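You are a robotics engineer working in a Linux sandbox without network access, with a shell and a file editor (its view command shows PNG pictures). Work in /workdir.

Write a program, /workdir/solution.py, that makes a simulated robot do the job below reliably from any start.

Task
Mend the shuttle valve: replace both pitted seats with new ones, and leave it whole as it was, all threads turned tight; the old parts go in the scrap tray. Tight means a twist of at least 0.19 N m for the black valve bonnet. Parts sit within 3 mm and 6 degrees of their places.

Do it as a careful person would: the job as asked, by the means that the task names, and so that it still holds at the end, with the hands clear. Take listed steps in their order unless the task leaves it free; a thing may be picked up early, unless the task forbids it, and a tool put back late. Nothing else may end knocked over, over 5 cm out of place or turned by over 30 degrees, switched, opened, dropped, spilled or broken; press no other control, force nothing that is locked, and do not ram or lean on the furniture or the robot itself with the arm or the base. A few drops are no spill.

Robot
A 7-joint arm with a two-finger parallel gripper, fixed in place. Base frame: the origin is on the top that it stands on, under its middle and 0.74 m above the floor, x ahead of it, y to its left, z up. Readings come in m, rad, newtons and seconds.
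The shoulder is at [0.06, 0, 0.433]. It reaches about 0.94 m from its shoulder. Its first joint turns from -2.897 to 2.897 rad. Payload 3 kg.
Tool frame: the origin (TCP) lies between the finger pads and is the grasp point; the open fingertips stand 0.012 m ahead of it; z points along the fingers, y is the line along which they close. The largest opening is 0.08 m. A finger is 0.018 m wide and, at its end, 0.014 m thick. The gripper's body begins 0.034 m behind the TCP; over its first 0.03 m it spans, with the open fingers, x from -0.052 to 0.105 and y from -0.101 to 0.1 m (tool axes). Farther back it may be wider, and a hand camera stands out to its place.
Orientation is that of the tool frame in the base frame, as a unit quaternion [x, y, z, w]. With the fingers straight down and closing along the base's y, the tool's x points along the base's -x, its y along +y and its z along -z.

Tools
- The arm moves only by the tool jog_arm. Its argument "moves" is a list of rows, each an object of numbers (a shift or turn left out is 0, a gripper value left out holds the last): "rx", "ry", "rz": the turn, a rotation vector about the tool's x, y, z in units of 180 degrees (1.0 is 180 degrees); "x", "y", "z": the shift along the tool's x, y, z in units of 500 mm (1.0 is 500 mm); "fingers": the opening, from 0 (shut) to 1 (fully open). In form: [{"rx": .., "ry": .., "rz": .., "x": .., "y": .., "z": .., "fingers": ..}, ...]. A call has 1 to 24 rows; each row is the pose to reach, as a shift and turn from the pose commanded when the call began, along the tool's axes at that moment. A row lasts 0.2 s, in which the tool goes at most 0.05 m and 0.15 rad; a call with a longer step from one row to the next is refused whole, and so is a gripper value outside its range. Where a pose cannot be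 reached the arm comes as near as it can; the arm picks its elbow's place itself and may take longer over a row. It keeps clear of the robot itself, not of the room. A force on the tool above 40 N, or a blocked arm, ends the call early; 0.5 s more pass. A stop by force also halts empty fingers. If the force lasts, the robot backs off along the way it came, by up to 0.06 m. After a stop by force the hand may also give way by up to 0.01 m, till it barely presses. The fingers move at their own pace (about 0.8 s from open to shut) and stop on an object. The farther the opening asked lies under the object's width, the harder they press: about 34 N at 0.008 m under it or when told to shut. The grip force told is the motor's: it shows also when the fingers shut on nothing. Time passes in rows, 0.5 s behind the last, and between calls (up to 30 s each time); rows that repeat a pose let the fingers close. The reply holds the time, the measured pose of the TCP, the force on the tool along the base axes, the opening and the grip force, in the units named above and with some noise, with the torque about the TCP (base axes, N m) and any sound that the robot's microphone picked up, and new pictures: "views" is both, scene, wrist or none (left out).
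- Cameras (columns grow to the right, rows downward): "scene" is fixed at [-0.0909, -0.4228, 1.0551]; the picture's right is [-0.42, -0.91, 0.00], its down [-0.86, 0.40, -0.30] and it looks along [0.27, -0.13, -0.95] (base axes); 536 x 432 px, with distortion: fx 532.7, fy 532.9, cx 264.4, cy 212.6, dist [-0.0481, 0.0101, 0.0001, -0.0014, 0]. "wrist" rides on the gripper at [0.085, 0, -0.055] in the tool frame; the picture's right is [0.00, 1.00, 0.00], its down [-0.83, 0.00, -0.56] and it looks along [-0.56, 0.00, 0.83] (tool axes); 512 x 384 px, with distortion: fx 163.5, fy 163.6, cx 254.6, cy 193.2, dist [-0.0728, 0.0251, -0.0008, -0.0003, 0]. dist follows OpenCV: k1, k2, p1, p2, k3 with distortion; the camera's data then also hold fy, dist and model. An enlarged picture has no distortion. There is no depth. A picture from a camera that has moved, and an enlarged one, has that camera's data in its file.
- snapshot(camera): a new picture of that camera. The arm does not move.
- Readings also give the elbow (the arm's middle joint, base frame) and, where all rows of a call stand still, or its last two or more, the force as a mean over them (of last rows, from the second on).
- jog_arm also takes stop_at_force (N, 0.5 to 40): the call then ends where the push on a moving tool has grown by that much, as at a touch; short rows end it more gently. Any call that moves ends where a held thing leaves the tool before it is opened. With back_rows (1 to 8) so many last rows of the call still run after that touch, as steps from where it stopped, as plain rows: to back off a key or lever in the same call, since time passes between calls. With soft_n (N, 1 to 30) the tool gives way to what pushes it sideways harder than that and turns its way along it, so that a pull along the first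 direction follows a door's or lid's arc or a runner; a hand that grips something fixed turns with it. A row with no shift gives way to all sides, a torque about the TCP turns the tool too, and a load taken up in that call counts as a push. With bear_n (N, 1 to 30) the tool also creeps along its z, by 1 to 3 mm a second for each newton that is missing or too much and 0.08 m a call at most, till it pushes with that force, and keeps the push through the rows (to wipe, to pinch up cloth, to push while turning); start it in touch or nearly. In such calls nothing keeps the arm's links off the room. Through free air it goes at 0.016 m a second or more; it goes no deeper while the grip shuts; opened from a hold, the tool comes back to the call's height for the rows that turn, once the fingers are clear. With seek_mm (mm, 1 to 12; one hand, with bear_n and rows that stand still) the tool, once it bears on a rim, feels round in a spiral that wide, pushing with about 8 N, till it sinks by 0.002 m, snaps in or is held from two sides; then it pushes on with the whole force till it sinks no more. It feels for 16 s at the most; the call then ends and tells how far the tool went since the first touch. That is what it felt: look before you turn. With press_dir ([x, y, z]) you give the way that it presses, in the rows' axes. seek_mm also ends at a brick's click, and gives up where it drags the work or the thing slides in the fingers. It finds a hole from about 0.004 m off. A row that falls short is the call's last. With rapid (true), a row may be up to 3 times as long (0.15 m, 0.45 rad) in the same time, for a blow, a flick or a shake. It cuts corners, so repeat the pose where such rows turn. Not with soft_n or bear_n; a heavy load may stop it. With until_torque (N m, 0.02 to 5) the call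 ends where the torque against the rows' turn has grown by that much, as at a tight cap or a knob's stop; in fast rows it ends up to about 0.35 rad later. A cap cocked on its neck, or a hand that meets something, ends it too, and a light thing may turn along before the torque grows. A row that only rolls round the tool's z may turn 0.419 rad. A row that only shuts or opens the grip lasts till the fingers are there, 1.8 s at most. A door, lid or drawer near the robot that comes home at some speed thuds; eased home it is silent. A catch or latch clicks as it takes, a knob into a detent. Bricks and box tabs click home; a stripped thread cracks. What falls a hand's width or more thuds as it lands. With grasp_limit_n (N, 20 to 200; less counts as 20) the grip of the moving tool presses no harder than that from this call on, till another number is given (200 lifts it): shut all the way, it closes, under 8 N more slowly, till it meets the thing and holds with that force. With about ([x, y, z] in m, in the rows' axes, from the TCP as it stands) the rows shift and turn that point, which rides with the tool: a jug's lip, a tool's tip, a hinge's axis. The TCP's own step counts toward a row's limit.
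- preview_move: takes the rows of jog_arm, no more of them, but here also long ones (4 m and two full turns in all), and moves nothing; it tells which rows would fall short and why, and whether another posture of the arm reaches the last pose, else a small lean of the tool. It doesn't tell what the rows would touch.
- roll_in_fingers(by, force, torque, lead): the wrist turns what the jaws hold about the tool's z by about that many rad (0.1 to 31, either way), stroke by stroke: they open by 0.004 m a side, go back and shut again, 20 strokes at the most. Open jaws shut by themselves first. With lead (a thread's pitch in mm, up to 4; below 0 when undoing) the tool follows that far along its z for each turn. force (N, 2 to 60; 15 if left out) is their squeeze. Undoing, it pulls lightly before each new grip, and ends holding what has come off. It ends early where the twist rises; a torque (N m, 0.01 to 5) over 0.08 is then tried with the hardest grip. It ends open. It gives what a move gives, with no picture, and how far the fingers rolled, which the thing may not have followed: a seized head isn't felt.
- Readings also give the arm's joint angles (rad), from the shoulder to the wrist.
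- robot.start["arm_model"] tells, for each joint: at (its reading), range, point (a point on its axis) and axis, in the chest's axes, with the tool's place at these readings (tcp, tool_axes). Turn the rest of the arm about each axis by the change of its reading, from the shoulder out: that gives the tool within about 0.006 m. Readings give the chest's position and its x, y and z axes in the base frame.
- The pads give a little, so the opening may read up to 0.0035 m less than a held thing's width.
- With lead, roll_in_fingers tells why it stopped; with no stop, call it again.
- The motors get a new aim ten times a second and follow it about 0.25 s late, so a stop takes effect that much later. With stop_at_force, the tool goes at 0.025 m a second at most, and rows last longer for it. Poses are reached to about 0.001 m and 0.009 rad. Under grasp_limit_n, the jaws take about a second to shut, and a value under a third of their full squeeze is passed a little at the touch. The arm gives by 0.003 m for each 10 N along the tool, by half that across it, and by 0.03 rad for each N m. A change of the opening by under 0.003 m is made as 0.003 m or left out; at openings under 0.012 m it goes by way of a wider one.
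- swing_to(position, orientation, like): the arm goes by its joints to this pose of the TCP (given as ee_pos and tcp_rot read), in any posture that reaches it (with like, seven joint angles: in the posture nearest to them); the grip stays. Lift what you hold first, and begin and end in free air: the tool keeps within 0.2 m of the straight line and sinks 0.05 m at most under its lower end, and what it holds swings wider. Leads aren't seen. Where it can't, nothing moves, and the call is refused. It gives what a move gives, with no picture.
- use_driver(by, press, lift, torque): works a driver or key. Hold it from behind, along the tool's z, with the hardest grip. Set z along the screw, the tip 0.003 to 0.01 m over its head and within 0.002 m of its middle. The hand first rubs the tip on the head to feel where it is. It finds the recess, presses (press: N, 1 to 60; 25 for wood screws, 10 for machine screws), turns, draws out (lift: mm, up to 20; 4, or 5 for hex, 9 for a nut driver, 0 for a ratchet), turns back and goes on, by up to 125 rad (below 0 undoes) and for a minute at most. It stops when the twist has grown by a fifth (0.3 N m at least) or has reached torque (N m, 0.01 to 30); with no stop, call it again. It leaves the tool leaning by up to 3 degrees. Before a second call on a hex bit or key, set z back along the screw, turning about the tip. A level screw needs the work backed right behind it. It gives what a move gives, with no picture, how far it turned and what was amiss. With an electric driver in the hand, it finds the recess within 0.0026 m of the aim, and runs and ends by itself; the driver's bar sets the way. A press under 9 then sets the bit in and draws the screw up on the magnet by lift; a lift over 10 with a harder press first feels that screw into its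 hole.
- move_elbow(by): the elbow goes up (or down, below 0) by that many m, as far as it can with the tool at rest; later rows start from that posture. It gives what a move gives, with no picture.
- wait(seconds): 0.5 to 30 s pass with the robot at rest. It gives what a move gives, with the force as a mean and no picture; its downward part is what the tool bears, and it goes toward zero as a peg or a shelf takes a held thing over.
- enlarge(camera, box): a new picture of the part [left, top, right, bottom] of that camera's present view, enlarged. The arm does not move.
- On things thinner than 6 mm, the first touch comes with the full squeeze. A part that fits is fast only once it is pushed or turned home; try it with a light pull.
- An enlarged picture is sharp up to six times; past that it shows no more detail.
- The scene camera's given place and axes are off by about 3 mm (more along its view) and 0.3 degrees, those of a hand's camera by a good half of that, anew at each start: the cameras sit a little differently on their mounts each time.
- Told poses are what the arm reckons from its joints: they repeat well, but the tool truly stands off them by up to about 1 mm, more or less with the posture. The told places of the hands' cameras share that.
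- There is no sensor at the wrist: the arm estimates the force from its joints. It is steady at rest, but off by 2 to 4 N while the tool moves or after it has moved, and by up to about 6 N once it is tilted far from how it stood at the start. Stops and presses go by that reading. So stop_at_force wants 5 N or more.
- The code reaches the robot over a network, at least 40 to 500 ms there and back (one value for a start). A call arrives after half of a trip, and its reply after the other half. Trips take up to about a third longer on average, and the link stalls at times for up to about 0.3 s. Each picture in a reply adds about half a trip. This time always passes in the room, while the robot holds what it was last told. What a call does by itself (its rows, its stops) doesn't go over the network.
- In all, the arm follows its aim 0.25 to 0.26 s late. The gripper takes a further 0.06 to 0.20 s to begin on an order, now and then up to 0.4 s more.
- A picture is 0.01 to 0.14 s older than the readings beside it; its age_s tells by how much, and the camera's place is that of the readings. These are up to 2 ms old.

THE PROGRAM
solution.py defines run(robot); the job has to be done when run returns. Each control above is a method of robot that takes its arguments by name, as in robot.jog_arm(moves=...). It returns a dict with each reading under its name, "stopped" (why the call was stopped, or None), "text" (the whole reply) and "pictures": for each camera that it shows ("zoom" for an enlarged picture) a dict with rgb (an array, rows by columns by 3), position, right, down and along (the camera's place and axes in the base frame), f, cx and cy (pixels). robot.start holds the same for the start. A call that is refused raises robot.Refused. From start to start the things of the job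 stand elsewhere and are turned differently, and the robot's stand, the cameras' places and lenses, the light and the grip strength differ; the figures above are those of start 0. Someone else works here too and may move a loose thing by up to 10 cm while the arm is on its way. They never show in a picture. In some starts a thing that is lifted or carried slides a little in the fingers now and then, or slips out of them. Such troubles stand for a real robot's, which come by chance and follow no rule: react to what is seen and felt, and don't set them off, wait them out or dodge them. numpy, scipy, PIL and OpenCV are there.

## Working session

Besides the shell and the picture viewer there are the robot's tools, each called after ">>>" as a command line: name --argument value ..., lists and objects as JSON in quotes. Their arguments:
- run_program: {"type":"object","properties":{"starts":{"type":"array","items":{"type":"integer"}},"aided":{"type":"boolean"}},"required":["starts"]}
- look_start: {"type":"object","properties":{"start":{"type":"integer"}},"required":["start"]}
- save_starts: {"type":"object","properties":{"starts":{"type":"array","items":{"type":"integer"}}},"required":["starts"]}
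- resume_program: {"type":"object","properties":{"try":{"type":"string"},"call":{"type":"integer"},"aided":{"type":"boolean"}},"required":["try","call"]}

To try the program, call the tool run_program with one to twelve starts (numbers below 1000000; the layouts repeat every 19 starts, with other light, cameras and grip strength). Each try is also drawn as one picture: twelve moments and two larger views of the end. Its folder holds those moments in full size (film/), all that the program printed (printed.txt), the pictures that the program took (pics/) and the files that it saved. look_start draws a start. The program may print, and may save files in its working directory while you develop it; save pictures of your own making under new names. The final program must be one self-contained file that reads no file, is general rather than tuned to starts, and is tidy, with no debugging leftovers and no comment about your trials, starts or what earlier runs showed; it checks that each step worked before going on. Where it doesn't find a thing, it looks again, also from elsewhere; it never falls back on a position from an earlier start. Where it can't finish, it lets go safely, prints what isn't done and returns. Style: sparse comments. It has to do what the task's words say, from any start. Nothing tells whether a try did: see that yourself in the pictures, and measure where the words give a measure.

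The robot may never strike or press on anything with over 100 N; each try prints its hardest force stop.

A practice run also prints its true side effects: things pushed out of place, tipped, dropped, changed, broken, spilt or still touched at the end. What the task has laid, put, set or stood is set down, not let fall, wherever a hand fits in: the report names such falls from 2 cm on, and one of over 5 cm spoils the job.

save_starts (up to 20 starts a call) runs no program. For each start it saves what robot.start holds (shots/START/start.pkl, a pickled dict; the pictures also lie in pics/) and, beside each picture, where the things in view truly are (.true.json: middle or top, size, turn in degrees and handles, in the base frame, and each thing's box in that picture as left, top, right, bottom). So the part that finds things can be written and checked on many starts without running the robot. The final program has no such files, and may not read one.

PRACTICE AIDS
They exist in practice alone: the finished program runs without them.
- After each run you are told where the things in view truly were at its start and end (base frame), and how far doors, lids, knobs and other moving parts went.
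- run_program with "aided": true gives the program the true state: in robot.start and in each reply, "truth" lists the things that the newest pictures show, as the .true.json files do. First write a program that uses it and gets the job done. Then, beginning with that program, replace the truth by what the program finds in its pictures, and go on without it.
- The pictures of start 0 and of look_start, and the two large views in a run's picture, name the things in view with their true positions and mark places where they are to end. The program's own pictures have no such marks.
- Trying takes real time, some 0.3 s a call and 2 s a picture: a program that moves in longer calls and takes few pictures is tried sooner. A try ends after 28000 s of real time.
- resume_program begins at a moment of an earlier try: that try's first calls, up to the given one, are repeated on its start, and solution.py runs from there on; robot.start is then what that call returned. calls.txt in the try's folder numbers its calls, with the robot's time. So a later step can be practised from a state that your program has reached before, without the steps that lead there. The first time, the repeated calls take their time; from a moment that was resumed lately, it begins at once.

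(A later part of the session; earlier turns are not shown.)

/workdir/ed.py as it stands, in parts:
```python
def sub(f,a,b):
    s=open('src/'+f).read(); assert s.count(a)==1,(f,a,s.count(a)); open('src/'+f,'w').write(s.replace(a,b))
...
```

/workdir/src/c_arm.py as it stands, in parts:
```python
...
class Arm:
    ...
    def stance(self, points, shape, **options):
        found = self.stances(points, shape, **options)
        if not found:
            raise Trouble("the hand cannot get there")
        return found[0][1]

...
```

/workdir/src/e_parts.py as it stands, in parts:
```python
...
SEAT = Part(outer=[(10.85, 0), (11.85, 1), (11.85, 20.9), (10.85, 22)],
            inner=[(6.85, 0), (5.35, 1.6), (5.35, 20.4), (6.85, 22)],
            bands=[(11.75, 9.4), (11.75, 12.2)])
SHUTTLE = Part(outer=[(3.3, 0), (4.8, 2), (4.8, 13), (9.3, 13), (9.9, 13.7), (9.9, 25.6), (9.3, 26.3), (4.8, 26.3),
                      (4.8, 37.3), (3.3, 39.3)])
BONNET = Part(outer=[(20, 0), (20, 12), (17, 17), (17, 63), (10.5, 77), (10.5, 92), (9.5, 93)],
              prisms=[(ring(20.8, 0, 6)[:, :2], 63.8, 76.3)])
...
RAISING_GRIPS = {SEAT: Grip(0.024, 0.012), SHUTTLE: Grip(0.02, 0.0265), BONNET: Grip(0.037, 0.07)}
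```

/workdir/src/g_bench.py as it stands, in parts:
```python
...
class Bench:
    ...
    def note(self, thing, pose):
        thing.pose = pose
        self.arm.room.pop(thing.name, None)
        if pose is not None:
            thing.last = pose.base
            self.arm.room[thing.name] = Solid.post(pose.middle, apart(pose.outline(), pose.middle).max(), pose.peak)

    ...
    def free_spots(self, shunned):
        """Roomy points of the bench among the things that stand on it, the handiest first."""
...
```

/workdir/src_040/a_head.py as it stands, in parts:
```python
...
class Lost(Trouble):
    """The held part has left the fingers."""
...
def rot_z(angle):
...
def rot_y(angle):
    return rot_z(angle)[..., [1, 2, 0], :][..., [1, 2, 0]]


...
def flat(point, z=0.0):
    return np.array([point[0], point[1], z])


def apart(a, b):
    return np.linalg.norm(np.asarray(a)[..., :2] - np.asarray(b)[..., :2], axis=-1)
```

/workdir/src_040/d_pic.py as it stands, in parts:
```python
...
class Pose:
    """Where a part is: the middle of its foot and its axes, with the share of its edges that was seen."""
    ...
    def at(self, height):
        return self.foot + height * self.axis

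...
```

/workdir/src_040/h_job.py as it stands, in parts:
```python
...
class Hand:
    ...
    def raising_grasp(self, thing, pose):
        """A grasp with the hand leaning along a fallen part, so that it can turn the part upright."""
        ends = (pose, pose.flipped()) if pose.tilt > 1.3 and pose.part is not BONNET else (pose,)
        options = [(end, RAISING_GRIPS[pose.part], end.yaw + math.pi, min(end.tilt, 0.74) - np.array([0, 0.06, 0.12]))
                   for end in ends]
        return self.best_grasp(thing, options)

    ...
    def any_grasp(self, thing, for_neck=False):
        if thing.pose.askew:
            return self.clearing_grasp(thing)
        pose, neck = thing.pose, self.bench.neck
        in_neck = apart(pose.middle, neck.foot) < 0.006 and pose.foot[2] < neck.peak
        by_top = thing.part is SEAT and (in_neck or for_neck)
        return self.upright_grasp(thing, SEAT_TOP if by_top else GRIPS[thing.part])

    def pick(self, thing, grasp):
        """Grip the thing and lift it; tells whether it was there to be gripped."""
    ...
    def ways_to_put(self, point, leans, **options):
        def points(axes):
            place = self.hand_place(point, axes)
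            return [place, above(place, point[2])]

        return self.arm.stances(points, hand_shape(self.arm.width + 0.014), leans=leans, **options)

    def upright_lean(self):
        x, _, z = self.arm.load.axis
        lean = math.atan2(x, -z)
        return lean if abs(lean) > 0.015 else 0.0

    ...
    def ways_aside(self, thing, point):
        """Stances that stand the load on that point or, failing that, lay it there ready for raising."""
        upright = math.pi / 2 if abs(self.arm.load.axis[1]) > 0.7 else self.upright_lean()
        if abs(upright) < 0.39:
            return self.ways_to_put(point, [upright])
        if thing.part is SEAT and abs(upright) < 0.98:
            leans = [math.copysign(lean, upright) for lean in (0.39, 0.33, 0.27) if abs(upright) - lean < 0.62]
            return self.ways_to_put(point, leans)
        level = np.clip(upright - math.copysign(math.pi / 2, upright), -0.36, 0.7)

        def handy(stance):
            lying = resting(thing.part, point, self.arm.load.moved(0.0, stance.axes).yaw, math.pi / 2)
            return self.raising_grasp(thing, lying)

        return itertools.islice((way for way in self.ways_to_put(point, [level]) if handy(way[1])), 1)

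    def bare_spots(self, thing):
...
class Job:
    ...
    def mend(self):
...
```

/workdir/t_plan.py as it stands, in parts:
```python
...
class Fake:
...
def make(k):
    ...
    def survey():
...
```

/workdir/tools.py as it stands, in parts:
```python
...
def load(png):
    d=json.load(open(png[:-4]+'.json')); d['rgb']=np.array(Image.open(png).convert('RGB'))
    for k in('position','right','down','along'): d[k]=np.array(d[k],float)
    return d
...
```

>>> run_program --starts '[320,333,434,662,514,590,330,438,776,335,336,337]' --aided true

```text
start 320: the program ran to its end; ended at 664 s after 347 calls; force stops 0; side effects: none; picture: runs/052_start320/film.png
truly, at the start (base frame, m): new seat middle [0.125, 0.788, 0.011], turned -47.0 degrees; new seat middle [0.18, 0.487, 0.011], turned -22.0 degrees; black valve bonnet middle [0.145, 0.36, 0.099], turned -90.0 degrees; red bonnet cap middle [0.145, 0.36, 0.139], turned -90.0 degrees; scrap tray top [0.298, 0.634, 0.004], turned -174.0 degrees
truly, at the end (base frame, m): black valve bonnet middle [0.145, 0.36, 0.099], turned -90.0 degrees; red bonnet cap middle [0.145, 0.36, 0.139], turned -90.0 degrees; pitted seat middle [0.289, 0.604, 0.015], turned -154.0 degrees; pitted seat middle [0.276, 0.632, 0.015], turned -114.0 degrees; scrap tray top [0.298, 0.634, 0.004], turned -174.0 degrees; scrap tray middle [0.298, 0.634, 0.014], turned -174.0 degrees; shuttle valve leaflet middle [0.57, 0.492, 0.133], turned -93.0 degrees
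!! pick shuttle a part slipped out of the fingers # 193
found shuttle [136.0, 540.0, 25.0] tilt 0 # 202
The valve is mended.

start 333: the program ran to its end; ended at 562 s after 326 calls; force stops 0; side effects: none; picture: runs/052_start333/film.png
truly, at the start (base frame, m): new seat middle [0.269, -0.248, 0.011], turned 151.0 degrees; new seat middle [0.049, -0.535, 0.011], turned -91.0 degrees; black valve bonnet middle [0.145, -0.69, 0.099], turned -90.0 degrees; red bonnet cap middle [0.145, -0.69, 0.139], turned -90.0 degrees; scrap tray top [0.014, -0.369, 0.004], turned -48.0 degrees; shuttle valve leaflet middle [0.518, -0.518, 0.133], turned -106.0 degrees
truly, at the end (base frame, m): black valve bonnet middle [0.145, -0.69, 0.099], turned -100.0 degrees; red bonnet cap middle [0.145, -0.69, 0.139], turned -100.0 degrees; pitted seat middle [0.009, -0.407, 0.015], turned -31.0 degrees; pitted seat middle [0.029, -0.387, 0.015], turned -97.0 degrees; scrap tray top [0.014, -0.369, 0.004], turned -48.0 degrees; scrap tray middle [0.014, -0.369, 0.014], turned -48.0 degrees
The valve is mended.

start 434: the program ran to its end; ended at 553 s after 321 calls; force stops 0; side effects: none; picture: runs/052_start434/film.png
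truly, at the start (base frame, m): new seat middle [0.125, 0.788, 0.011], turned -47.0 degrees; new seat middle [0.18, 0.487, 0.011], turned -22.0 degrees; black valve bonnet middle [0.145, 0.36, 0.099], turned -90.0 degrees; red bonnet cap middle [0.145, 0.36, 0.139], turned -90.0 degrees; scrap tray top [0.298, 0.634, 0.004], turned -174.0 degrees
truly, at the end (base frame, m): black valve bonnet middle [0.145, 0.36, 0.099], turned -90.0 degrees; red bonnet cap middle [0.145, 0.36, 0.139], turned -90.0 degrees; pitted seat middle [0.289, 0.605, 0.015], turned -114.0 degrees; pitted seat middle [0.276, 0.633, 0.015], turned -113.0 degrees; scrap tray top [0.298, 0.634, 0.004], turned -174.0 degrees; scrap tray middle [0.298, 0.634, 0.014], turned -174.0 degrees; shuttle valve leaflet middle [0.57, 0.492, 0.133], turned -93.0 degrees
The valve is mended.

start 662: the program ran to its end; ended at 598 s after 319 calls; force stops 0; side effects: none; picture: runs/052_start662/film.png
truly, at the start (base frame, m): new seat middle [0.125, 0.788, 0.011], turned -47.0 degrees; new seat middle [0.18, 0.487, 0.011], turned -22.0 degrees; black valve bonnet middle [0.145, 0.36, 0.099], turned -90.0 degrees; red bonnet cap middle [0.145, 0.36, 0.139], turned -90.0 degrees; scrap tray top [0.298, 0.634, 0.004], turned -174.0 degrees
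truly, at the end (base frame, m): black valve bonnet middle [0.145, 0.36, 0.099], turned -90.0 degrees; red bonnet cap middle [0.145, 0.36, 0.139], turned -90.0 degrees; pitted seat middle [0.29, 0.604, 0.015], turned -114.0 degrees; pitted seat middle [0.276, 0.632, 0.015], turned -113.0 degrees; scrap tray top [0.298, 0.634, 0.004], turned -174.0 degrees; scrap tray middle [0.298, 0.634, 0.014], turned -174.0 degrees; shuttle valve leaflet middle [0.57, 0.492, 0.133], turned -93.0 degrees
The valve is mended.

start 514: the program ran to its end; ended at 551 s after 342 calls; force stops 0; side effects: none; picture: runs/052_start514/film.png
truly, at the start (base frame, m): new seat middle [0.326, 0.539, 0.011], turned -98.0 degrees; new seat middle [0.287, 0.302, 0.011], turned 118.0 degrees; black valve bonnet middle [0.255, 0.69, 0.099], turned 90.0 degrees; red bonnet cap middle [0.255, 0.69, 0.139], turned 90.0 degrees; scrap tray top [0.272, 0.19, 0.004], turned 22.0 degrees; shuttle valve leaflet middle [-0.062, 0.464, 0.133], turned 107.0 degrees
truly, at the end (base frame, m): black valve bonnet middle [0.255, 0.69, 0.099], turned -170.0 degrees; red bonnet cap middle [0.255, 0.69, 0.139], turned -170.0 degrees; pitted seat middle [0.305, 0.17, 0.015], turned 41.0 degrees; pitted seat middle [0.316, 0.207, 0.015], turned -19.0 degrees; scrap tray top [0.272, 0.19, 0.004], turned 22.0 degrees; scrap tray middle [0.272, 0.19, 0.014], turned 22.0 degrees
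The valve is mended.

start 590: the program ran to its end; ended at 534 s after 322 calls; force stops 0; side effects: none; picture: runs/052_start590/film.png
truly, at the start (base frame, m): new seat middle [0.326, 0.539, 0.011], turned -98.0 degrees; new seat middle [0.287, 0.302, 0.011], turned 118.0 degrees; black valve bonnet middle [0.255, 0.69, 0.099], turned 90.0 degrees; red bonnet cap middle [0.255, 0.69, 0.139], turned 90.0 degrees; scrap tray top [0.272, 0.19, 0.004], turned 22.0 degrees; shuttle valve leaflet middle [-0.062, 0.464, 0.133], turned 107.0 degrees
truly, at the end (base frame, m): black valve bonnet middle [0.255, 0.69, 0.099], turned 70.0 degrees; red bonnet cap middle [0.255, 0.69, 0.139], turned 70.0 degrees; pitted seat middle [0.306, 0.172, 0.015], turned 131.0 degrees; pitted seat middle [0.316, 0.207, 0.015], turned -19.0 degrees; scrap tray top [0.272, 0.19, 0.004], turned 22.0 degrees; scrap tray middle [0.272, 0.19, 0.014], turned 22.0 degrees
The valve is mended.

start 330: the program ran to its end; ended at 602 s after 362 calls; force stops 0; side effects: none; picture: runs/052_start330/film.png
truly, at the start (base frame, m): new seat middle [0.526, 0.077, 0.011], turned 111.0 degrees; new seat middle [0.349, 0.264, 0.011], turned -167.0 degrees; black valve bonnet middle [0.392, 0.117, 0.099], turned -135.0 degrees; red bonnet cap middle [0.392, 0.117, 0.139], turned -135.0 degrees; scrap tray top [0.806, 0.404, 0.004], turned 80.0 degrees
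truly, at the end (base frame, m): black valve bonnet middle [0.392, 0.117, 0.099], turned -141.0 degrees; red bonnet cap middle [0.392, 0.117, 0.139], turned -141.0 degrees; pitted seat middle [0.806, 0.424, 0.015], turned -132.0 degrees; pitted seat middle [0.779, 0.384, 0.015], turned 94.0 degrees; scrap tray top [0.806, 0.404, 0.004], turned 80.0 degrees; scrap tray middle [0.806, 0.404, 0.014], turned 80.0 degrees; shuttle valve leaflet middle [0.815, 0.098, 0.133], turned -130.0 degrees
found bonnet [393.0, 117.0, 106.0] tilt 0 # 81
The valve is mended.

start 438: the program ran to its end; ended at 589 s after 322 calls; force stops 0; side effects: none; picture: runs/052_start438/film.png
truly, at the start (base frame, m): new seat middle [0.326, 0.54, 0.011], turned -98.0 degrees; new seat middle [0.287, 0.302, 0.011], turned 118.0 degrees; black valve bonnet middle [0.255, 0.69, 0.099], turned 90.0 degrees; red bonnet cap middle [0.255, 0.69, 0.139], turned 90.0 degrees; scrap tray top [0.272, 0.19, 0.004], turned 22.0 degrees; shuttle valve leaflet middle [-0.062, 0.464, 0.133], turned 107.0 degrees
truly, at the end (base frame, m): black valve bonnet middle [0.255, 0.69, 0.099], turned 70.0 degrees; red bonnet cap middle [0.255, 0.69, 0.139], turned 70.0 degrees; pitted seat middle [0.305, 0.173, 0.015], turned 92.0 degrees; pitted seat middle [0.315, 0.207, 0.015], turned -19.0 degrees; scrap tray top [0.272, 0.19, 0.004], turned 22.0 degrees; scrap tray middle [0.272, 0.19, 0.014], turned 22.0 degrees
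The valve is mended.

start 776: the program ran to its end; ended at 1006 s after 518 calls; force stops 0; side effects: none; picture: runs/052_start776/film.png
truly, at the start (base frame, m): new seat middle [0.125, 0.788, 0.011], turned -47.0 degrees; new seat middle [0.18, 0.487, 0.011], turned -22.0 degrees; black valve bonnet middle [0.145, 0.36, 0.099], turned -90.0 degrees; red bonnet cap middle [0.145, 0.36, 0.139], turned -90.0 degrees; scrap tray top [0.298, 0.634, 0.004], turned -174.0 degrees
truly, at the end (base frame, m): black valve bonnet middle [0.145, 0.36, 0.099], turned 30.0 degrees; red bonnet cap middle [0.145, 0.36, 0.139], turned 30.0 degrees; pitted seat middle [0.289, 0.604, 0.015], turned -153.0 degrees; pitted seat middle [0.277, 0.631, 0.015], turned -113.0 degrees; scrap tray top [0.298, 0.634, 0.004], turned -174.0 degrees; scrap tray middle [0.298, 0.634, 0.014], turned -174.0 degrees; shuttle valve leaflet middle [0.57, 0.492, 0.133], turned -93.0 degrees
!! pick new lower seat a part slipped out of the fingers # 180
found new lower seat [121.0, 783.0, 11.0] tilt 0 # 189
!! pick new upper seat a part slipped out of the fingers # 252
found new upper seat [211.0, 470.0, 12.0] tilt 90 # 261
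found new upper seat [190.0, 454.0, 12.0] tilt 89 # 315
found new upper seat [172.0, 605.0, 11.0] tilt 0 # 384
The valve is mended.

start 335: the program ran to its end; ended at 840 s after 430 calls; force stops 0; side effects: none; picture: runs/052_start335/film.png
truly, at the start (base frame, m): new seat middle [0.087, -0.573, 0.011], turned 55.0 degrees; new seat middle [0.19, -0.36, 0.011], turned -102.0 degrees; black valve bonnet middle [0.145, -0.69, 0.099], turned -90.0 degrees; red bonnet cap middle [0.145, -0.69, 0.139], turned -90.0 degrees; scrap tray top [0.273, -0.154, 0.004], turned -74.0 degrees; scrap tray middle [0.273, -0.154, 0.014], turned -74.0 degrees; shuttle valve leaflet middle [0.403, -0.585, 0.133], turned -69.0 degrees
truly, at the end (base frame, m): black valve bonnet middle [0.145, -0.69, 0.099], turned -100.0 degrees; red bonnet cap middle [0.145, -0.69, 0.139], turned -100.0 degrees; pitted seat middle [0.306, -0.17, 0.015], turned 128.0 degrees; pitted seat middle [0.287, -0.202, 0.015], turned -1.0 degrees; scrap tray top [0.273, -0.154, 0.004], turned -74.0 degrees; scrap tray middle [0.273, -0.154, 0.014], turned -74.0 degrees; shuttle valve leaflet middle [0.403, -0.585, 0.133], turned -69.0 degrees
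!! insert shuttle a part slipped out of the fingers # 125
found shuttle [137.0, -499.0, 33.0] tilt 39 # 154
!! discard old lower seat a part slipped out of the fingers # 172
found old lower seat [394.0, -232.0, 11.0] tilt 0 # 184
found old lower seat [336.0, -299.0, 11.0] tilt 0 # 204
The valve is mended.

start 336: the program ran to its end; ended at 605 s after 348 calls; force stops 0; side effects: none; picture: runs/052_start336/film.png
truly, at the start (base frame, m): new seat middle [0.323, -0.552, 0.011], turned 151.0 degrees; new seat middle [0.323, -0.366, 0.011], turned 147.0 degrees; black valve bonnet middle [0.152, -0.286, 0.099], turned 135.0 degrees; red bonnet cap middle [0.152, -0.286, 0.139], turned 135.0 degrees; scrap tray top [0.4, -0.725, 0.004], turned 159.0 degrees; shuttle valve leaflet middle [0.0, -0.58, 0.133], turned 154.0 degrees
truly, at the end (base frame, m): black valve bonnet middle [0.152, -0.286, 0.099], turned -80.0 degrees; red bonnet cap middle [0.152, -0.286, 0.139], turned -80.0 degrees; pitted seat middle [0.389, -0.72, 0.015], turned -146.0 degrees; pitted seat middle [0.388, -0.691, 0.015], turned -166.0 degrees; scrap tray top [0.4, -0.725, 0.004], turned 159.0 degrees; scrap tray middle [0.4, -0.725, 0.014], turned 159.0 degrees; shuttle valve leaflet middle [0.0, -0.58, 0.133], turned 154.0 degrees
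The valve is mended.

start 337: the program ran to its end; ended at 597 s after 301 calls; force stops 0; side effects: none; picture: runs/052_start337/film.png
truly, at the start (base frame, m): new seat middle [0.184, -0.65, 0.011], turned 109.0 degrees; new seat middle [0.042, -0.531, 0.011], turned -123.0 degrees; black valve bonnet middle [0.308, -0.668, 0.099], turned -45.0 degrees; red bonnet cap middle [0.308, -0.668, 0.139], turned -45.0 degrees; scrap tray top [0.219, -0.418, 0.004], turned 83.0 degrees; scrap tray middle [0.219, -0.418, 0.014], turned 83.0 degrees
truly, at the end (base frame, m): new seat middle [0.308, -0.668, 0.069], turned 129.0 degrees; brass shuttle middle [0.167, -0.541, 0.027], turned 1.0 degrees; new seat middle [0.042, -0.531, 0.011], turned -123.0 degrees; black valve bonnet middle [0.04, -0.39, 0.044], turned 40.0 degrees; red bonnet cap middle [0.04, -0.39, 0.085], turned 40.0 degrees; pitted seat middle [0.221, -0.393, 0.015], turned -42.0 degrees; pitted seat middle [0.216, -0.443, 0.015], turned -51.0 degrees; scrap tray top [0.219, -0.418, 0.004], turned 83.0 degrees; scrap tray middle [0.219, -0.418, 0.014], turned 83.0 degrees; shuttle valve leaflet middle [0.497, -0.287, 0.133], turned -52.0 degrees
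!! insert shuttle a part slipped out of the fingers # 121
found shuttle [166.0, -537.0, 33.0] tilt 41 # 131
!! set_aside shuttle there is no free place for the shuttle # 194
!! set_aside shuttle there is no free place for the shuttle # 195
found shuttle [166.0, -537.0, 33.0] tilt 41 # 213
!! set_aside shuttle there is no free place for the shuttle # 227
!! set_aside shuttle there is no free place for the shuttle # 228
found shuttle [166.0, -537.0, 33.0] tilt 41 # 246
!! set_aside shuttle there is no free place for the shuttle # 260
!! set_aside shuttle there is no free place for the shuttle # 261
found shuttle [166.0, -538.0, 33.0] tilt 41 # 279
!! set_aside shuttle there is no free place for the shuttle # 293
Not done, from fitting the shuttle on: there is no free place for the shuttle.
!! set_aside shuttle there is no free place for the shuttle # 294
```

```bash
cd /workdir && cat tr.sh; grep -n "^==\|^!!" runs/052_start337/trace.txt | sed -n '14,60p'; ./tr.sh 052_start337 186 197 | cut -c1-220
```

```text
#!/bin/bash
# tr.sh RUN [first call] [last call]
awk -v a=${2:-0} -v b=${3:-99999} '{ if ($1 ~ /^#[0-9]+$/) n=substr($1,2)+0; if (n>=a && n<=b) print }' runs/$1*/trace.txt | { [ -n "$Q" ] && cat || sed -E 's/ q \[[^]]*\]//'; } | sed -E 's/\[.(zoom|pictures|true|truth|stops so).*$//; s/, /,/g; s/ Mz [-0-9.]+//; s/ t [0-9.]+ / /; s/^ +/ /' | cut -c1-${W:-150}
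93:== let_go bonnet 
98:== pick old upper seat 
111:== discard old upper seat
117:== lower   
121:== let_go old upper seat 
126:== pick shuttle 
138:== insert shuttle 
143:!! insert a part slipped out of the fingers
144:== withdraw
146:== doubt 
148:== search shuttle
155:== inspect shuttle 
160:== inspect old upper seat 
165:== inspect new lower seat 
170:== pick old lower seat 
182:== discard old lower seat
189:== lower   
193:== let_go old lower seat 
198:== pick new lower seat 
210:== insert new lower seat 
217:== lower  
221:== let_go new lower seat 
226:== pick shuttle 
238:== set_aside shuttle
239:!! set_aside there is no free place for the shuttle
240:== withdraw
242:== set_aside shuttle
243:!! set_aside there is no free place for the shuttle
251:== doubt 
253:== search shuttle
264:== inspect shuttle 
269:== inspect new lower seat 
274:== pick shuttle 
286:== set_aside shuttle
287:!! set_aside there is no free place for the shuttle
288:== withdraw
290:== set_aside shuttle
291:!! set_aside there is no free place for the shuttle
299:== doubt 
301:== search shuttle
312:== inspect shuttle 
317:== inspect new lower seat 
322:== pick shuttle 
334:== set_aside shuttle
335:!! set_aside there is no free place for the shuttle
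336:== withdraw
338:== set_aside shuttle
 #186 wait [0.1639,-0.5347,0.1307] F [0.3,-1.2,-0.4] g 0.041  
 match SHUTTLE sup 0.60 foot [173.7,-548.1,16.0] d [-0.8,-1.0,-2.1] tilt 40.6 yaw 131.0 g/b 2.34 
 #188 jog_a [0.1636,-0.5363,0.0804] F [-1.3,-0.2,-0.6] g 0.041  
 match SHUTTLE sup 0.60 foot [174.5,-548.1,14.9] d [0.4,-0.2,-1.1] tilt 40.9 yaw 132.7 g/b 2.39 
 #190 jog_a [0.1633,-0.5363,0.0703] F [-0.2,-0.9,-0.3] g 0.041  
 #191 jog_a [0.1637,-0.5362,0.0337] F [-0.5,0.0,1.7] g 0.041  
 #192 jog_a [0.1635,-0.5363,0.0338] F [-0.7,0.0,1.8] g 0.0186  
 #193 jog_a [0.1638,-0.5361,0.0484] F [-0.7,-0.6,-1.2] g 0.0186  
 #194 jog_a [0.1637,-0.5361,0.1309] F [-0.8,-1.7,-1.2] g 0.0186  
== set_aside shuttle
!! set_aside there is no free place for the shuttle
== withdraw
 #195 jog_a [0.1637,-0.5364,0.221] F [-0.1,-1.2,-1.6] g 0.0186  
== set_aside shuttle
!! set_aside there is no free place for the shuttle
 #196 jog_a [0.1635,-0.5361,0.1723] F [-0.3,-0.1,0.0] g 0.0186  
 #197 jog_a [0.1635,-0.5367,0.1245] F [-1.0,0.7,-0.2] g 0.0186  
```

View /workdir/runs/052_start337/film.png

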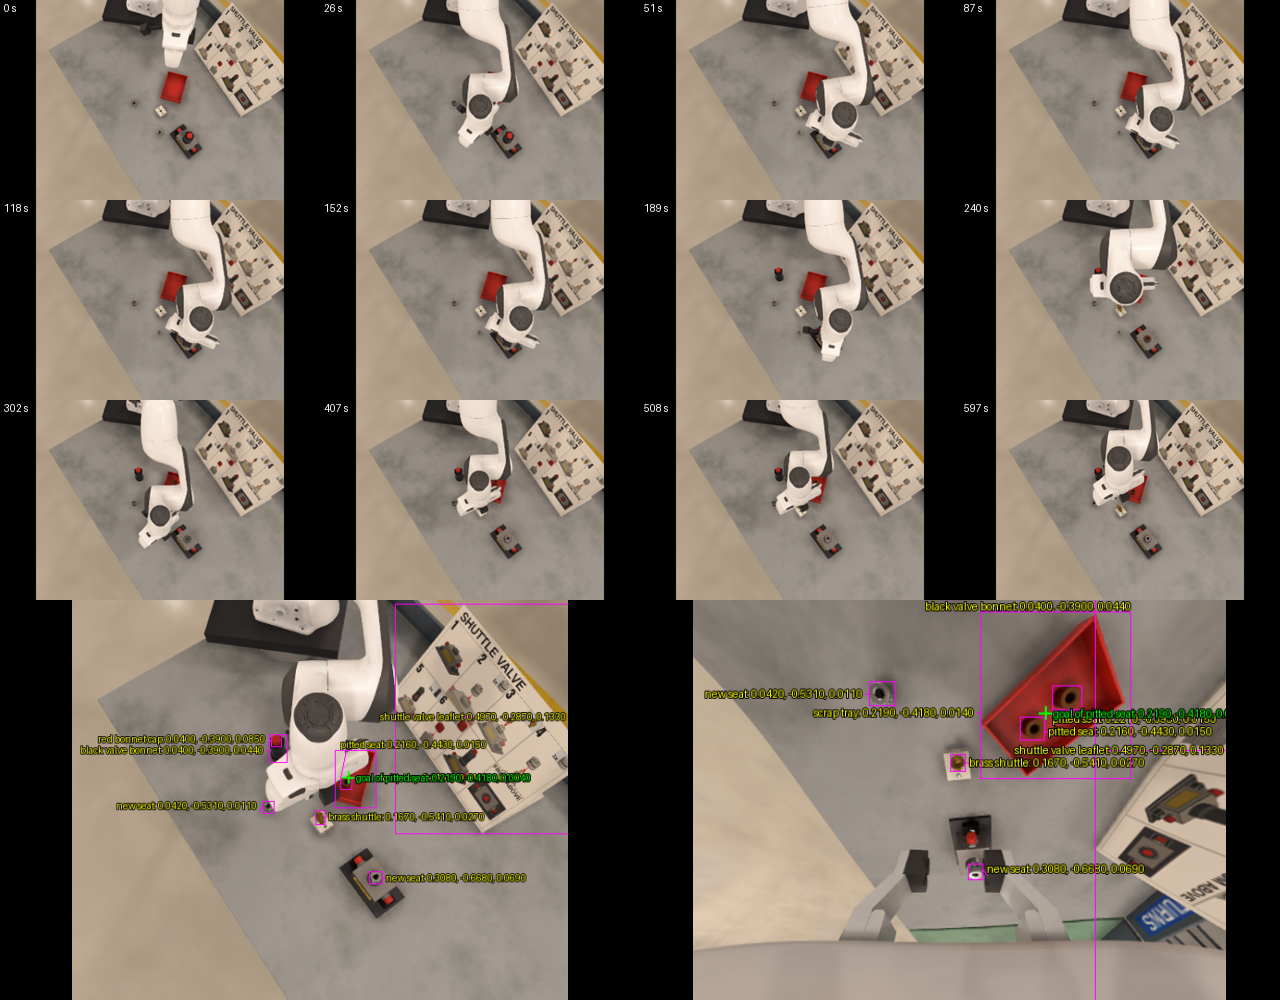

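```bash
cd /workdir && cat src/x_after.py after.sh t_plan.py t_one.py src/e_parts.py; grep -n "leaflet\|BODY\|HOLDER\|TRAY" runs/052_start337/trace.txt | head -12
```

```text
_survey=Bench.survey
def survey(self):
    self.arm.fingers(FULL_OPEN)
    _survey(self)
    [self.note(t,None) for t in (self.bonnet,self.shuttle,*self.old)]; self.old[1].last=self.tray.foot; self.shuttle.last=self.holder.foot
Bench.survey=survey
_run2=run
def run(robot):
    robot.start['pictures']={n:robot.snapshot(camera=n)['pictures'][n] for n in ('scene','wrist')}
    _run2(robot)
python - $1 <<'Q'
import glob,sys
L=sorted(glob.glob('src/[a-w]_*.py'))+['src/x_dbg.py','src/x_run.py','src/'+sys.argv[1]]
open('solution.py','w').write('\n\n\n'.join(open(f).read().strip('\n') for f in L)+'\n')
Q
from dev import *
import sys,time,multiprocessing as mp
A=pickle.load(open('layouts.pkl','rb'))
class Fake:
    class Refused(Exception): pass
    def __init__(s,k):
        s.start=pickle.load(open(f'shots/{k}/start.pkl','rb')); s.kin=Kinematics(s.start); s.r=dict(s.start,stopped=None,text=''); s.n=0; s.low=9; s.job=None; s.hits=[]
    def put(s,p,R,q): s.n+=1; s.r=dict(s.r,ee_pos=p,tcp_rot=Rotation.from_matrix(R).as_quat(),text='',**{'joint angles':q}); return s.r
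    def wait(s,seconds): return s.r
    def swing_to(s,position,like,orientation): return s.put(np.array(position),Rotation.from_quat(orientation).as_matrix(),np.array(like))
    def jog_arm(s,moves,**k):
        p0=np.array(s.r['ee_pos']); R0=Rotation.from_quat(s.r['tcp_rot']).as_matrix(); q=np.array(s.r['joint angles']); q70=q[6]
        for m in moves[::3]+moves[-1:]:
            rv=np.array([m['rx'],m['ry'],m['rz']])*math.pi; p=p0+R0@np.array([m['x'],m['y'],m['z']])*.5; R=R0@Rotation.from_rotvec(rv).as_matrix()
            c=[s.kin.inverse(p,R,q70+rv[2]+d,q) for d in(0,.15,-.15,.3,-.3)]; c=[x for x in c if x is not None]
            if not c: s.r=dict(s.r,text='out of reach'); return s.r
            q=c[0]
        s.r['finger_gap']=m['fingers']*.08 or s.width; return s.put(p,R,q)
def make(k):
    rb=Fake(k); job=Job(rb); b=job.bench; arm=job.arm
    T={t['name']:t for t in A[k]}; l=T['shuttle valve leaflet']; ly=math.radians(l['yaw']); t=T['scrap tray']; v=T['black valve bonnet']
    def grips(w): arm.width=rb.width=rb.r['finger_gap']=w; return True
    rb.width=.036; arm.grips=grips
    b.sight=lambda pose,reach=0:pose; b.look_at_load=lambda:None; b.is_bare=lambda p:True; b.identify=lambda th,p,r:Pose(th.part,th.pose.foot,th.pose.axes,.9)
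    def survey():
        arm.room['leaflet']=Solid.level(.27); b.eyes.overview=lambda:None
        for _ in itertools.islice(b.overviews(None),2): pass
        face=(*unit(np.array([0,-LEAFLET_TOP[1],LEAFLET_TOP[0]])),0.005)
        arm.room['leaflet']=Solid.box(flat(l['centre'])-rot_z(ly)@[0,0.0965,0],ly,(-.215,.215),(-.005,.198),.265,[face])
        b.note_valve(Pose(BODY,flat(v['centre']),rot_z(math.radians(v['yaw'])))); b.note(b.bonnet,Pose(BONNET,b.neck.foot,b.body.axes))
        for th,z in((b.old[0],.058),(b.shuttle,.067),(b.old[1],.093)): b.note(th,Pose(th.part,flat(b.neck.foot,z)))
        b.holder=b.note_fixture('holder',Pose(HOLDER,b.body.world(HOLDER_PLACE),b.body.axes))
        b.note_tray(Pose(TRAY,flat(t.get('centre',t.get('top'))),rot_z(math.radians(t['yaw']))))
        for th,s in zip(b.new,[s for s in A[k] if s['name']=='new seat']): b.note(th,Pose(SEAT,flat(s['centre'])))
        b.ground+=[b.body.foot,b.holder.foot,b.tray.foot,*(s.last for s in b.new)]
        for near in (b.body.foot,b.tray.foot,b.holder.foot): next(b.overviews(near))
    b.survey=survey
    def sd(): 
        sp=job.spanner; sp.grip(); sp.turn(-STROKE); sp.grip(STROKE); sp.turn(-STROKE)
    job.spanner.screw_down=sd
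    job.log=[]; w=job.hand.withdraw
    def wd():
        e=sys.exc_info()[1]
        if not isinstance(e,Lost): job.log.append(f'{job.task}: {e}')
        w()
    job.hand.withdraw=wd
    return rb,job
def trial(a):
    k,seed=a; rb,job=make(k); b=job.bench; rng=np.random.default_rng(seed); t0=time.time(); what=''
    if seed:
        victim=[b.new[0],b.shuttle,b.bonnet,b.old[1],b.new[1],b.shuttle][seed%6]; cnt=[0]; nth=2 if victim in(b.shuttle,b.bonnet) and seed%12>=6 else 1
        lift=job.hand.lift; drop={}
        def lf(thing,pose):
            lift(thing,pose)
            if thing is victim:
                cnt[0]+=1
                if cnt[0]==nth: job.arm.load=None; raise Lost(job.arm.position)
        job.hand.lift=lf
        def search(thing):
            nonlocal what
            while True:
                p=flat(thing.last)+flat(rng.normal(0,.06,2)); pose=resting(thing.part,p,rng.uniform(0,6.28),math.pi/2)
                if min(s.distance(pose.outline()).min() for n,s in job.arm.room.items() if n!='bench')>.002: break
            what=f'{thing.name} at {np.round(b.body.local(p)[:2],2)} r={apart(p,job.arm.kin.shoulder):.2f}'; return pose
        b.search=search
    try: job.mend(); res='ok'
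    except Trouble as e: res=f'FAIL {job.task}: {e}'
    return k,seed,res,what,rb.n,round(time.time()-t0),job.log
if __name__=='__main__':
    jobs=[(k,s) for k in range(19) for s in ([0] if len(sys.argv)<2 else [100*k*12+i for i in range(int(sys.argv[1]),int(sys.argv[2]))])]
    with mp.Pool() as P: R=P.map(trial,jobs,1)
    for r in R:
        if r[2]!='ok' or r[-1]: print(*r[:-1],r[-1][:1] if r[2]=='ok' else '')
    print(sum(r[2]=='ok' for r in R),'of',len(R),'max time',max(r[5] for r in R))
import sys,traceback; from t_plan import *
import t_plan
k,s=int(sys.argv[1]),int(sys.argv[2])
mk=t_plan.make
def make2(k):
    rb,job=mk(k); w=job.hand.withdraw
    def wd():
        e=sys.exc_info()[1]
        if not isinstance(e,Lost): print(e,[f.name for f in traceback.extract_tb(e.__traceback__)],np.round(job.arm.position,3),np.round(job.arm.joints,2))
        w()
    job.hand.withdraw=wd; return rb,job
t_plan.make=make2
print(trial((k,s))[:6])
def rectangle(half_x, half_y, x=0, y=0):
    return [(x - half_x, y - half_y), (x + half_x, y - half_y), (x + half_x, y + half_y), (x - half_x, y + half_y)]


SEAT = Part(outer=[(10.85, 0), (11.85, 1), (11.85, 20.9), (10.85, 22)],
            inner=[(6.85, 0), (5.35, 1.6), (5.35, 20.4), (6.85, 22)],
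            bands=[(11.75, 9.4), (11.75, 12.2)])
SHUTTLE = Part(outer=[(3.3, 0), (4.8, 2), (4.8, 13), (9.3, 13), (9.9, 13.7), (9.9, 25.6), (9.3, 26.3), (4.8, 26.3),
                      (4.8, 37.3), (3.3, 39.3)])
BONNET = Part(outer=[(20, 0), (20, 12), (17, 17), (17, 63), (10.5, 77), (10.5, 92), (9.5, 93)],
              prisms=[(ring(20.8, 0, 6)[:, :2], 63.8, 76.3)])
NECK = Part(outer=[(16.3, 1.5), (16.3, 10.5), (15.2, 12.5)], inner=[(12.3, 1), (12.3, 11), (13, 12.5)])
BODY = Part(prisms=[(rectangle(70, 40), 0, 8), (rectangle(40, 30), 8, 54)], enough=0.5)
HOLDER = Part(inner=[(5.5, 5), (5.5, 15), (6.5, 16)], prisms=[(rectangle(22, 18), 0, 16)])
TRAY = Part(prisms=[(rectangle(70, 2, y=48), 4, 28), (rectangle(70, 2, y=-48), 4, 28), (rectangle(2, 46, x=68), 4, 28),
                    (rectangle(2, 46, x=-68), 4, 28), (rectangle(70, 50), 0, 4)], enough=0.3)

HOLDER_PLACE = (-0.18, -0.01, 0.0)
LEAFLET_HALF, LEAFLET_TOP, LEAFLET_DEPTH = 0.21, (0.14, 0.265), 0.193
BODY_TOP, TRAY_FLOOR, HOLDER_FLOOR = 0.054, 0.004, 0.005
LOWER_SEAT_FOOT, SHUTTLE_FOOT, UPPER_SEAT_FOOT, LOOSE_BONNET_FOOT = 0.058, 0.067, 0.093, 0.060
PITCH, STROKE, MOST_STROKES = 0.0015, math.tau / 3, 21

# A grip: the part's width there, and the TCP's height over its foot.
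Grip = collections.namedtuple("Grip", "width height")
SEAT_TOP, BONNET_HEX = Grip(0.024, 0.0225), Grip(0.036, 0.068)
GRIPS = {SEAT: Grip(0.024, 0.015), SHUTTLE: Grip(0.0096, 0.0393), BONNET: BONNET_HEX}
FLANK_GRIPS = {SEAT: [Grip(0.024, height) for height in (0.011, 0.006, 0.016)],
               SHUTTLE: [Grip(0.02, height) for height in (0.0197, 0.015, 0.0243)],
               BONNET: [Grip(0.034, 0.046), Grip(0.034, 0.028), Grip(0.037, 0.07)]}
RAISING_GRIPS = {SEAT: Grip(0.024, 0.012), SHUTTLE: Grip(0.02, 0.0265), BONNET: Grip(0.037, 0.07)}
8:   leaflet 0.48 [ 0.424 -0.34   0.   ] 308
12:     match TRAY sup 0.49 foot [218.2, -418.5, -0.1] d [3.1, -2.3, -0.1] tilt 0.0 yaw 83.4 g/b 1.14 
16:     match BODY sup 0.67 foot [307.6, -668.4, 0.0] d [-3.5, -0.2, 0.0] tilt 0.0 yaw -45.0 g/b 1.06 
17:     match HOLDER sup 0.73 foot [173.4, -548.8, -0.0] d [0.2, -0.5, -0.1] tilt 0.0 yaw -45.2 g/b 1.12 
116:     match TRAY sup 0.47 foot [218.4, -419.1, -0.0] d [0.2, -0.5, 0.1] tilt 0.0 yaw 83.3 g/b 1.15 
188:     match TRAY sup 0.50 foot [218.5, -418.2, 0.1] d [0.1, 0.9, 0.1] tilt 0.0 yaw 83.1 g/b 1.11 
```

```bash
cd /workdir && export OMP_NUM_THREADS=1 OPENBLAS_NUM_THREADS=1 && cat dev.py | head -20; cat > t_337.py <<'P'
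from t_plan import *
rb,job=make(14); b=job.bench; h=job.hand; arm=job.arm; b.survey()
b.note(b.bonnet,Pose(BONNET,flat([.04,-.39])))
b.note(b.old[0],Pose(SEAT,np.array([.221,-.393,.004])));b.note(b.old[1],Pose(SEAT,np.array([.216,-.443,.004])))
n=sorted(b.new,key=lambda t:-t.pose.foot[0]); b.note(n[0],Pose(SEAT,flat(b.neck.foot,.058)))
ax=rot_z(math.radians(132.7))@rot_y(math.radians(40.9))
pose=Pose(SHUTTLE,np.array([.1745,-.5481,.0149]),ax); b.note(b.shuttle,pose); print(pose.middle,pose.base,pose.yaw,pose.tilt)
g=h.raising_grasp(b.shuttle,pose); print('raise',g and (g.stance.yaw,g.stance.lean))
g=h.any_grasp(b.shuttle); print('any',g and (g.stance.yaw,g.stance.lean,g.grip,g.floor))
if len(sys.argv)>1: g=h.raising_grasp(b.shuttle,pose)
h.pick(b.shuttle,g); print(arm.load.axis,h.upright_lean())
for p in b.free_spots(b.shuttle.last):
    w=list(h.ways_aside(b.shuttle,p)); print(p.round(2),round(apart(p,arm.kin.shoulder),2),len(w),[len(h.ways_to_put(p,[l])) for l in(-.71,-.36,0,.7)])
P
python t_337.py; ./tr.sh 052_start337 176 186 | cut -c1-200; Q=1 W=200 ./tr.sh 052_start337 192 192
```

```text
import glob as _g
for _f in sorted(_g.glob('src/[a-w]_*.py')): exec(compile(open(_f).read(),_f,'exec'))
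from tools import logs, show
import pickle
def draw(pic,*edges,scale=1):
    im=cv2.resize(pic.rgb.clip(0,255).astype(np.uint8),None,fx=scale,fy=scale,interpolation=cv2.INTER_CUBIC)
    for e,c in zip(edges,[(0,255,0),(0,255,255),(255,0,255),(255,255,0)]*5):
        P=e.points if hasattr(e,'points') else e
        for u,v in (pic.project(P)+0.5)*scale-0.5:
            if 0<=u<im.shape[1]-1 and 0<=v<im.shape[0]-1: im[int(round(v)),int(round(u))]=c
    return im
def tool(e): return np.array(e['reading']['ee_pos']),Rotation.from_quat(e['reading']['tcp_rot']).as_matrix()
def runs(pat='01[35]_start*'):
    for n,L in logs(pat):
        f=[e for e in L if e['tag']=='fingers']
        if not f: continue
        e=f[0]; p,R=tool(e); pic=Picture(e['pic']); s,T,sup=camera_error(pic,p,R,e['reading']['finger_gap']); m=(pic.position-p)@R+s
        for e in L:
            e['P']=Picture(e['pic']); e['cal']=(m,T,sup)
            if e['cam']=='wrist': p,R=tool(e); e['P'].position=p+R@m; e['P'].axes=e['P'].axes@(R@T@R.T).T
[ 0.16577503 -0.53864484  0.02975252] [ 0.16577503 -0.53864484  0.01273936] 2.316051917396475 0.7138396640656809
raise None
any (2.316051917396475, 0, Grip(width=0.02, height=0.0243), np.float64(0.012739355314732779))
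[ 6.54740814e-01 -8.64814824e-17 -7.55853469e-01] 0.7138396640656807
[ 0.09 -0.47  0.  ] 0.47 0 [0, 0, 60, 11]
[ 0.15 -0.62  0.  ] 0.63 0 [0, 0, 32, 23]
[ 0.26 -0.54  0.  ] 0.58 0 [0, 0, 63, 2]
[ 0.12 -0.59  0.  ] 0.59 0 [0, 0, 33, 27]
[ 0.11 -0.43  0.  ] 0.43 0 [0, 0, 0, 3]
[ 0.11 -0.51  0.  ] 0.51 0 [0, 0, 33, 5]
[ 0.05 -0.46  0.  ] 0.46 0 [0, 0, 0, 8]
[ 0.12 -0.39  0.  ] 0.39 0 [0, 0, 0, 0]
[ 0.11 -0.34  0.  ] 0.34 0 [0, 0, 40, 8]
[ 0.07 -0.26  0.  ] 0.26 0 [0, 0, 0, 8]
 #177 jog_a [0.3068,-0.6686,0.0977] F [-0.3,-1.2,-0.9] g 0.023  
 #178 jog_a [0.3083,-0.6682,0.0837] F [-1.4,-1.9,-0.6] g 0.023  
 #179 jog_a [0.3083,-0.6683,0.0803] F [-0.9,-0.7,1.3] g 0.023  
== let_go new lower seat 
 #180 jog_a [0.3083,-0.6682,0.0802] F [-0.3,-0.8,0.3] g 0.038  
 #181 jog_a [0.3082,-0.6677,0.1151] F [-0.8,-1.2,-0.8] g 0.038  
 match SEAT sup 0.71 foot [308.0,-668.0,57.6] d [0.2,0.3,-0.4] tilt 0.0 yaw 20.2 g/b 1.06 
 #183 jog_a [0.309,-0.6677,0.17] F [-0.5,-0.6,-1.5] g 0.038  
== pick shuttle 
 #184 jog_a [0.309,-0.6679,0.17] F [-0.7,-0.9,-1.3] g 0.041  
 #185 swing [0.1638,-0.5348,0.1307] F [0.1,-1.4,-0.1] g 0.041  
 #186 wait [0.1639,-0.5347,0.1307] F [0.3,-1.2,-0.4] g 0.041  
 match SHUTTLE sup 0.60 foot [173.7,-548.1,16.0] d [-0.8,-1.0,-2.1] tilt 40.6 yaw 131.0 g/b 2.34 
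 #192 jog_a [0.1635,-0.5363,0.0338] F [-0.7,0.0,1.8] g 0.0186 q [-1.38,0.8,-0.0,2.09,-0.0,0.24,-0.55]  
```

```bash
cd /workdir && export OMP_NUM_THREADS=1 OPENBLAS_NUM_THREADS=1 && python - <<'P'
from ed import *
sub('h_job.py','''        options = [(end, RAISING_GRIPS[pose.part], end.yaw + math.pi, min(end.tilt, 0.74) - np.array([0, 0.06, 0.12]))
                   for end in ends]
''','''        options = [(end, RAISING_GRIPS[pose.part], end.yaw + math.pi,
                    np.linspace(min(end.tilt, 0.74), end.tilt - 0.95, 3 if end.tilt > 1.3 else 6)) for end in ends]
''')
sub('h_job.py','''        return itertools.islice((way for way in self.ways_to_put(point, [level]) if handy(way[1])), 1)
''','''        return (way for way in self.ways_to_put(point, [level, level / 2, 0]) if handy(way[1]))
''')
P
sed -i 's/w=list(h.ways_aside(b.shuttle,p))/w=list(itertools.islice(h.ways_aside(b.shuttle,p),1))/' t_337.py; time python t_337.py;  python t_337.py 1; grep -n "askew\|lying\|def tilt\|def yaw\|def base\|def resting" -A3 src/d_pic.py | head -70
```

```text
[ 0.16577503 -0.53864484  0.02975252] [ 0.16577503 -0.53864484  0.01273936] 2.316051917396475 0.7138396640656809
raise (5.457644570986268, np.float64(0.3338396640656809))
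any (2.316051917396475, 0, Grip(width=0.02, height=0.0243), np.float64(0.012739355314732779))
[ 6.54740814e-01 -8.64814824e-17 -7.55853469e-01] 0.7138396640656807
[ 0.09 -0.47  0.  ] 0.47 0 [0, 0, 60, 11]
[ 0.15 -0.62  0.  ] 0.63 1 [0, 0, 32, 23]
[ 0.26 -0.54  0.  ] 0.58 0 [0, 0, 63, 2]
[ 0.12 -0.59  0.  ] 0.59 1 [0, 0, 33, 27]
[ 0.11 -0.43  0.  ] 0.43 0 [0, 0, 0, 3]
[ 0.11 -0.51  0.  ] 0.51 1 [0, 0, 33, 5]
[ 0.05 -0.46  0.  ] 0.46 0 [0, 0, 0, 8]
[ 0.12 -0.39  0.  ] 0.39 0 [0, 0, 0, 0]
[ 0.11 -0.34  0.  ] 0.34 0 [0, 0, 40, 8]
[ 0.07 -0.26  0.  ] 0.26 1 [0, 0, 0, 8]
[ 0.16577503 -0.53864484  0.02975252] [ 0.16577503 -0.53864484  0.01273936] 2.316051917396475 0.7138396640656809
raise (5.457644570986268, np.float64(0.3338396640656809))
any (2.316051917396475, 0, Grip(width=0.02, height=0.0243), np.float64(0.012739355314732779))
[-3.70920469e-01 -1.75122516e-16 -9.28664636e-01] -0.38000000000000017
[ 0.09 -0.47  0.  ] 0.47 1 [0, 27, 61, 0]
[ 0.15 -0.62  0.  ] 0.63 1 [0, 100, 32, 0]
[ 0.26 -0.54  0.  ] 0.58 1 [0, 43, 162, 0]
[ 0.12 -0.59  0.  ] 0.59 1 [0, 102, 33, 0]
[ 0.11 -0.43  0.  ] 0.43 0 [0, 8, 0, 0]
[ 0.11 -0.51  0.  ] 0.51 1 [0, 93, 32, 0]
[ 0.05 -0.46  0.  ] 0.46 1 [0, 23, 0, 0]
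[ 0.12 -0.39  0.  ] 0.39 0 [0, 0, 0, 0]
[ 0.11 -0.34  0.  ] 0.34 1 [0, 16, 14, 0]
[ 0.07 -0.26  0.  ] 0.26 1 [0, 55, 0, 0]
169:        self.askew, self.lying = self.tilt > 0.1, self.tilt > 0.75
170:        self.yaw = math.atan2(*axes[1::-1, 2 if self.askew else 0])
171-
172-    def at(self, height):
173-        return self.foot + height * self.axis
--
194:    def base(self):
195-        """The point under the middle that is level with the lowest edge."""
196-        return flat(self.middle, self.outline()[:, 2].min())
197-
--
200:        return self.support > self.part.enough - 0.07 * self.askew
201-
202-    @property
203-    def peak(self):
--
227:def resting(part, point, yaw=0.0, tilt=0.0):
228-    """The part on a level face, its middle over that point of the face."""
229-    pose = Pose(part, np.zeros(3), rot_z(yaw) @ rot_y(tilt) @ rot_z(math.pi / 2 * (tilt > 0)))
230-    return pose.moved(point - pose.base)
real	0m24.300s
user	0m24.035s
sys	0m0.053s
```

```bash
cd /workdir && ./after.sh x_after.py && ./tr.sh 052_start337 119 124
```

```text
 #119 wait [0.1738,-0.549,0.1493] F [-0.1,-0.9,-0.5] g 0.0087  
 #120 jog_a [0.173,-0.5493,0.0851] F [-0.1,-0.1,0.1] g 0.0 stopped in row 3: the held thing left the tool; the commande 
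 #121 wait [0.173,-0.5492,0.0851] F [-0.1,-0.1,-0.1] g 0.0  
!! insert a part slipped out of the fingers
== withdraw
 #122 jog_a [0.1726,-0.5491,0.2004] F [-0.2,-1.3,-0.7] g 0.0  
== doubt 
 #123 jog_a [0.1726,-0.5491,0.2003] F [-0.2,-1.2,-1.0] g 0.08  
== search shuttle
 #124 swing [0.1734,-0.5497,0.34] F [0.8,1.1,-0.9] g 0.08  
```

>>> resume_program --try "052_start337" --call 122 --aided true

```text
start 337: the program ran to its end; ended at 661 s after 283 calls; force stops 0; side effects: none; picture: runs/053_start337/film.png
truly, at the start (base frame, m): new seat middle [0.184, -0.65, 0.011], turned 109.0 degrees; new seat middle [0.042, -0.531, 0.011], turned -123.0 degrees; black valve bonnet middle [0.308, -0.668, 0.099], turned -45.0 degrees; red bonnet cap middle [0.308, -0.668, 0.139], turned -45.0 degrees; scrap tray top [0.219, -0.418, 0.004], turned 83.0 degrees; scrap tray middle [0.219, -0.418, 0.014], turned 83.0 degrees
truly, at the end (base frame, m): black valve bonnet middle [0.308, -0.668, 0.099], turned 60.0 degrees; red bonnet cap middle [0.308, -0.668, 0.139], turned 60.0 degrees; pitted seat middle [0.221, -0.394, 0.015], turned -44.0 degrees; pitted seat middle [0.216, -0.443, 0.015], turned -51.0 degrees; scrap tray top [0.219, -0.418, 0.004], turned 83.0 degrees; scrap tray middle [0.219, -0.418, 0.014], turned 83.0 degrees; shuttle valve leaflet middle [0.497, -0.287, 0.133], turned -52.0 degrees
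found new lower seat [184.0, -650.0, 11.0] tilt 0 # 24
found new upper seat [41.0, -531.0, 11.0] tilt 0 # 32
found bonnet [40.0, -390.0, 46.0] tilt 0 # 48
found shuttle [166.0, -538.0, 33.0] tilt 41 # 57
found old lower seat [308.0, -669.0, 69.0] tilt 0 # 67
found old upper seat [216.0, -444.0, 15.0] tilt 0 # 74
The valve is mended.
```

```bash
cd /workdir && export OMP_NUM_THREADS=1 OPENBLAS_NUM_THREADS=1 && cat > t_lean.py <<'P'
from t_plan import *
def trial2(a):
    k,seed=a; rb,job=make(k); b=job.bench; rng=np.random.default_rng(seed+100*k); t0=time.time(); cnt=[0]; yaw=seed*math.tau/4+rng.uniform(0,1.5)
    lift=job.hand.lift
    def lf(thing,pose):
        lift(thing,pose)
        if thing is b.shuttle:
            cnt[0]+=1
            if cnt[0]==1: job.arm.load=None; raise Lost(job.arm.position)
    job.hand.lift=lf
    b.search=lambda th:Pose(SHUTTLE,b.holder.at(.0149),rot_z(yaw)@rot_y(.71))
    try: job.mend(); res='ok'
    except Trouble as e: res=f'FAIL {job.task}: {e}'
    return k,seed,res,cnt[0],rb.n,round(time.time()-t0),job.log
if __name__=='__main__':
    with mp.Pool() as P: R=P.map(trial2,[(k,s) for k in range(19) for s in range(4)],1)
    for r in R:
        if r[2]!='ok' or r[-1] or r[3]>2: print(*r[:-1],r[-1][:1] if r[2]=='ok' else '')
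    print(sum(r[2]=='ok' for r in R),'of',len(R),'max time',max(r[5] for r in R))
P
timeout 570 python t_lean.py
```

```text
0 1 ok 3 195 8 []
3 0 ok 3 193 12 []
3 1 FAIL fitting the shuttle: there is no free place for the shuttle 5 171 40 
3 2 ok 3 192 11 []
7 0 ok 3 190 7 []
9 0 ok 3 188 6 []
13 1 ok 3 202 8 []
13 2 ok 3 203 9 []
13 3 ok 3 202 8 []
75 of 76 max time 40
```

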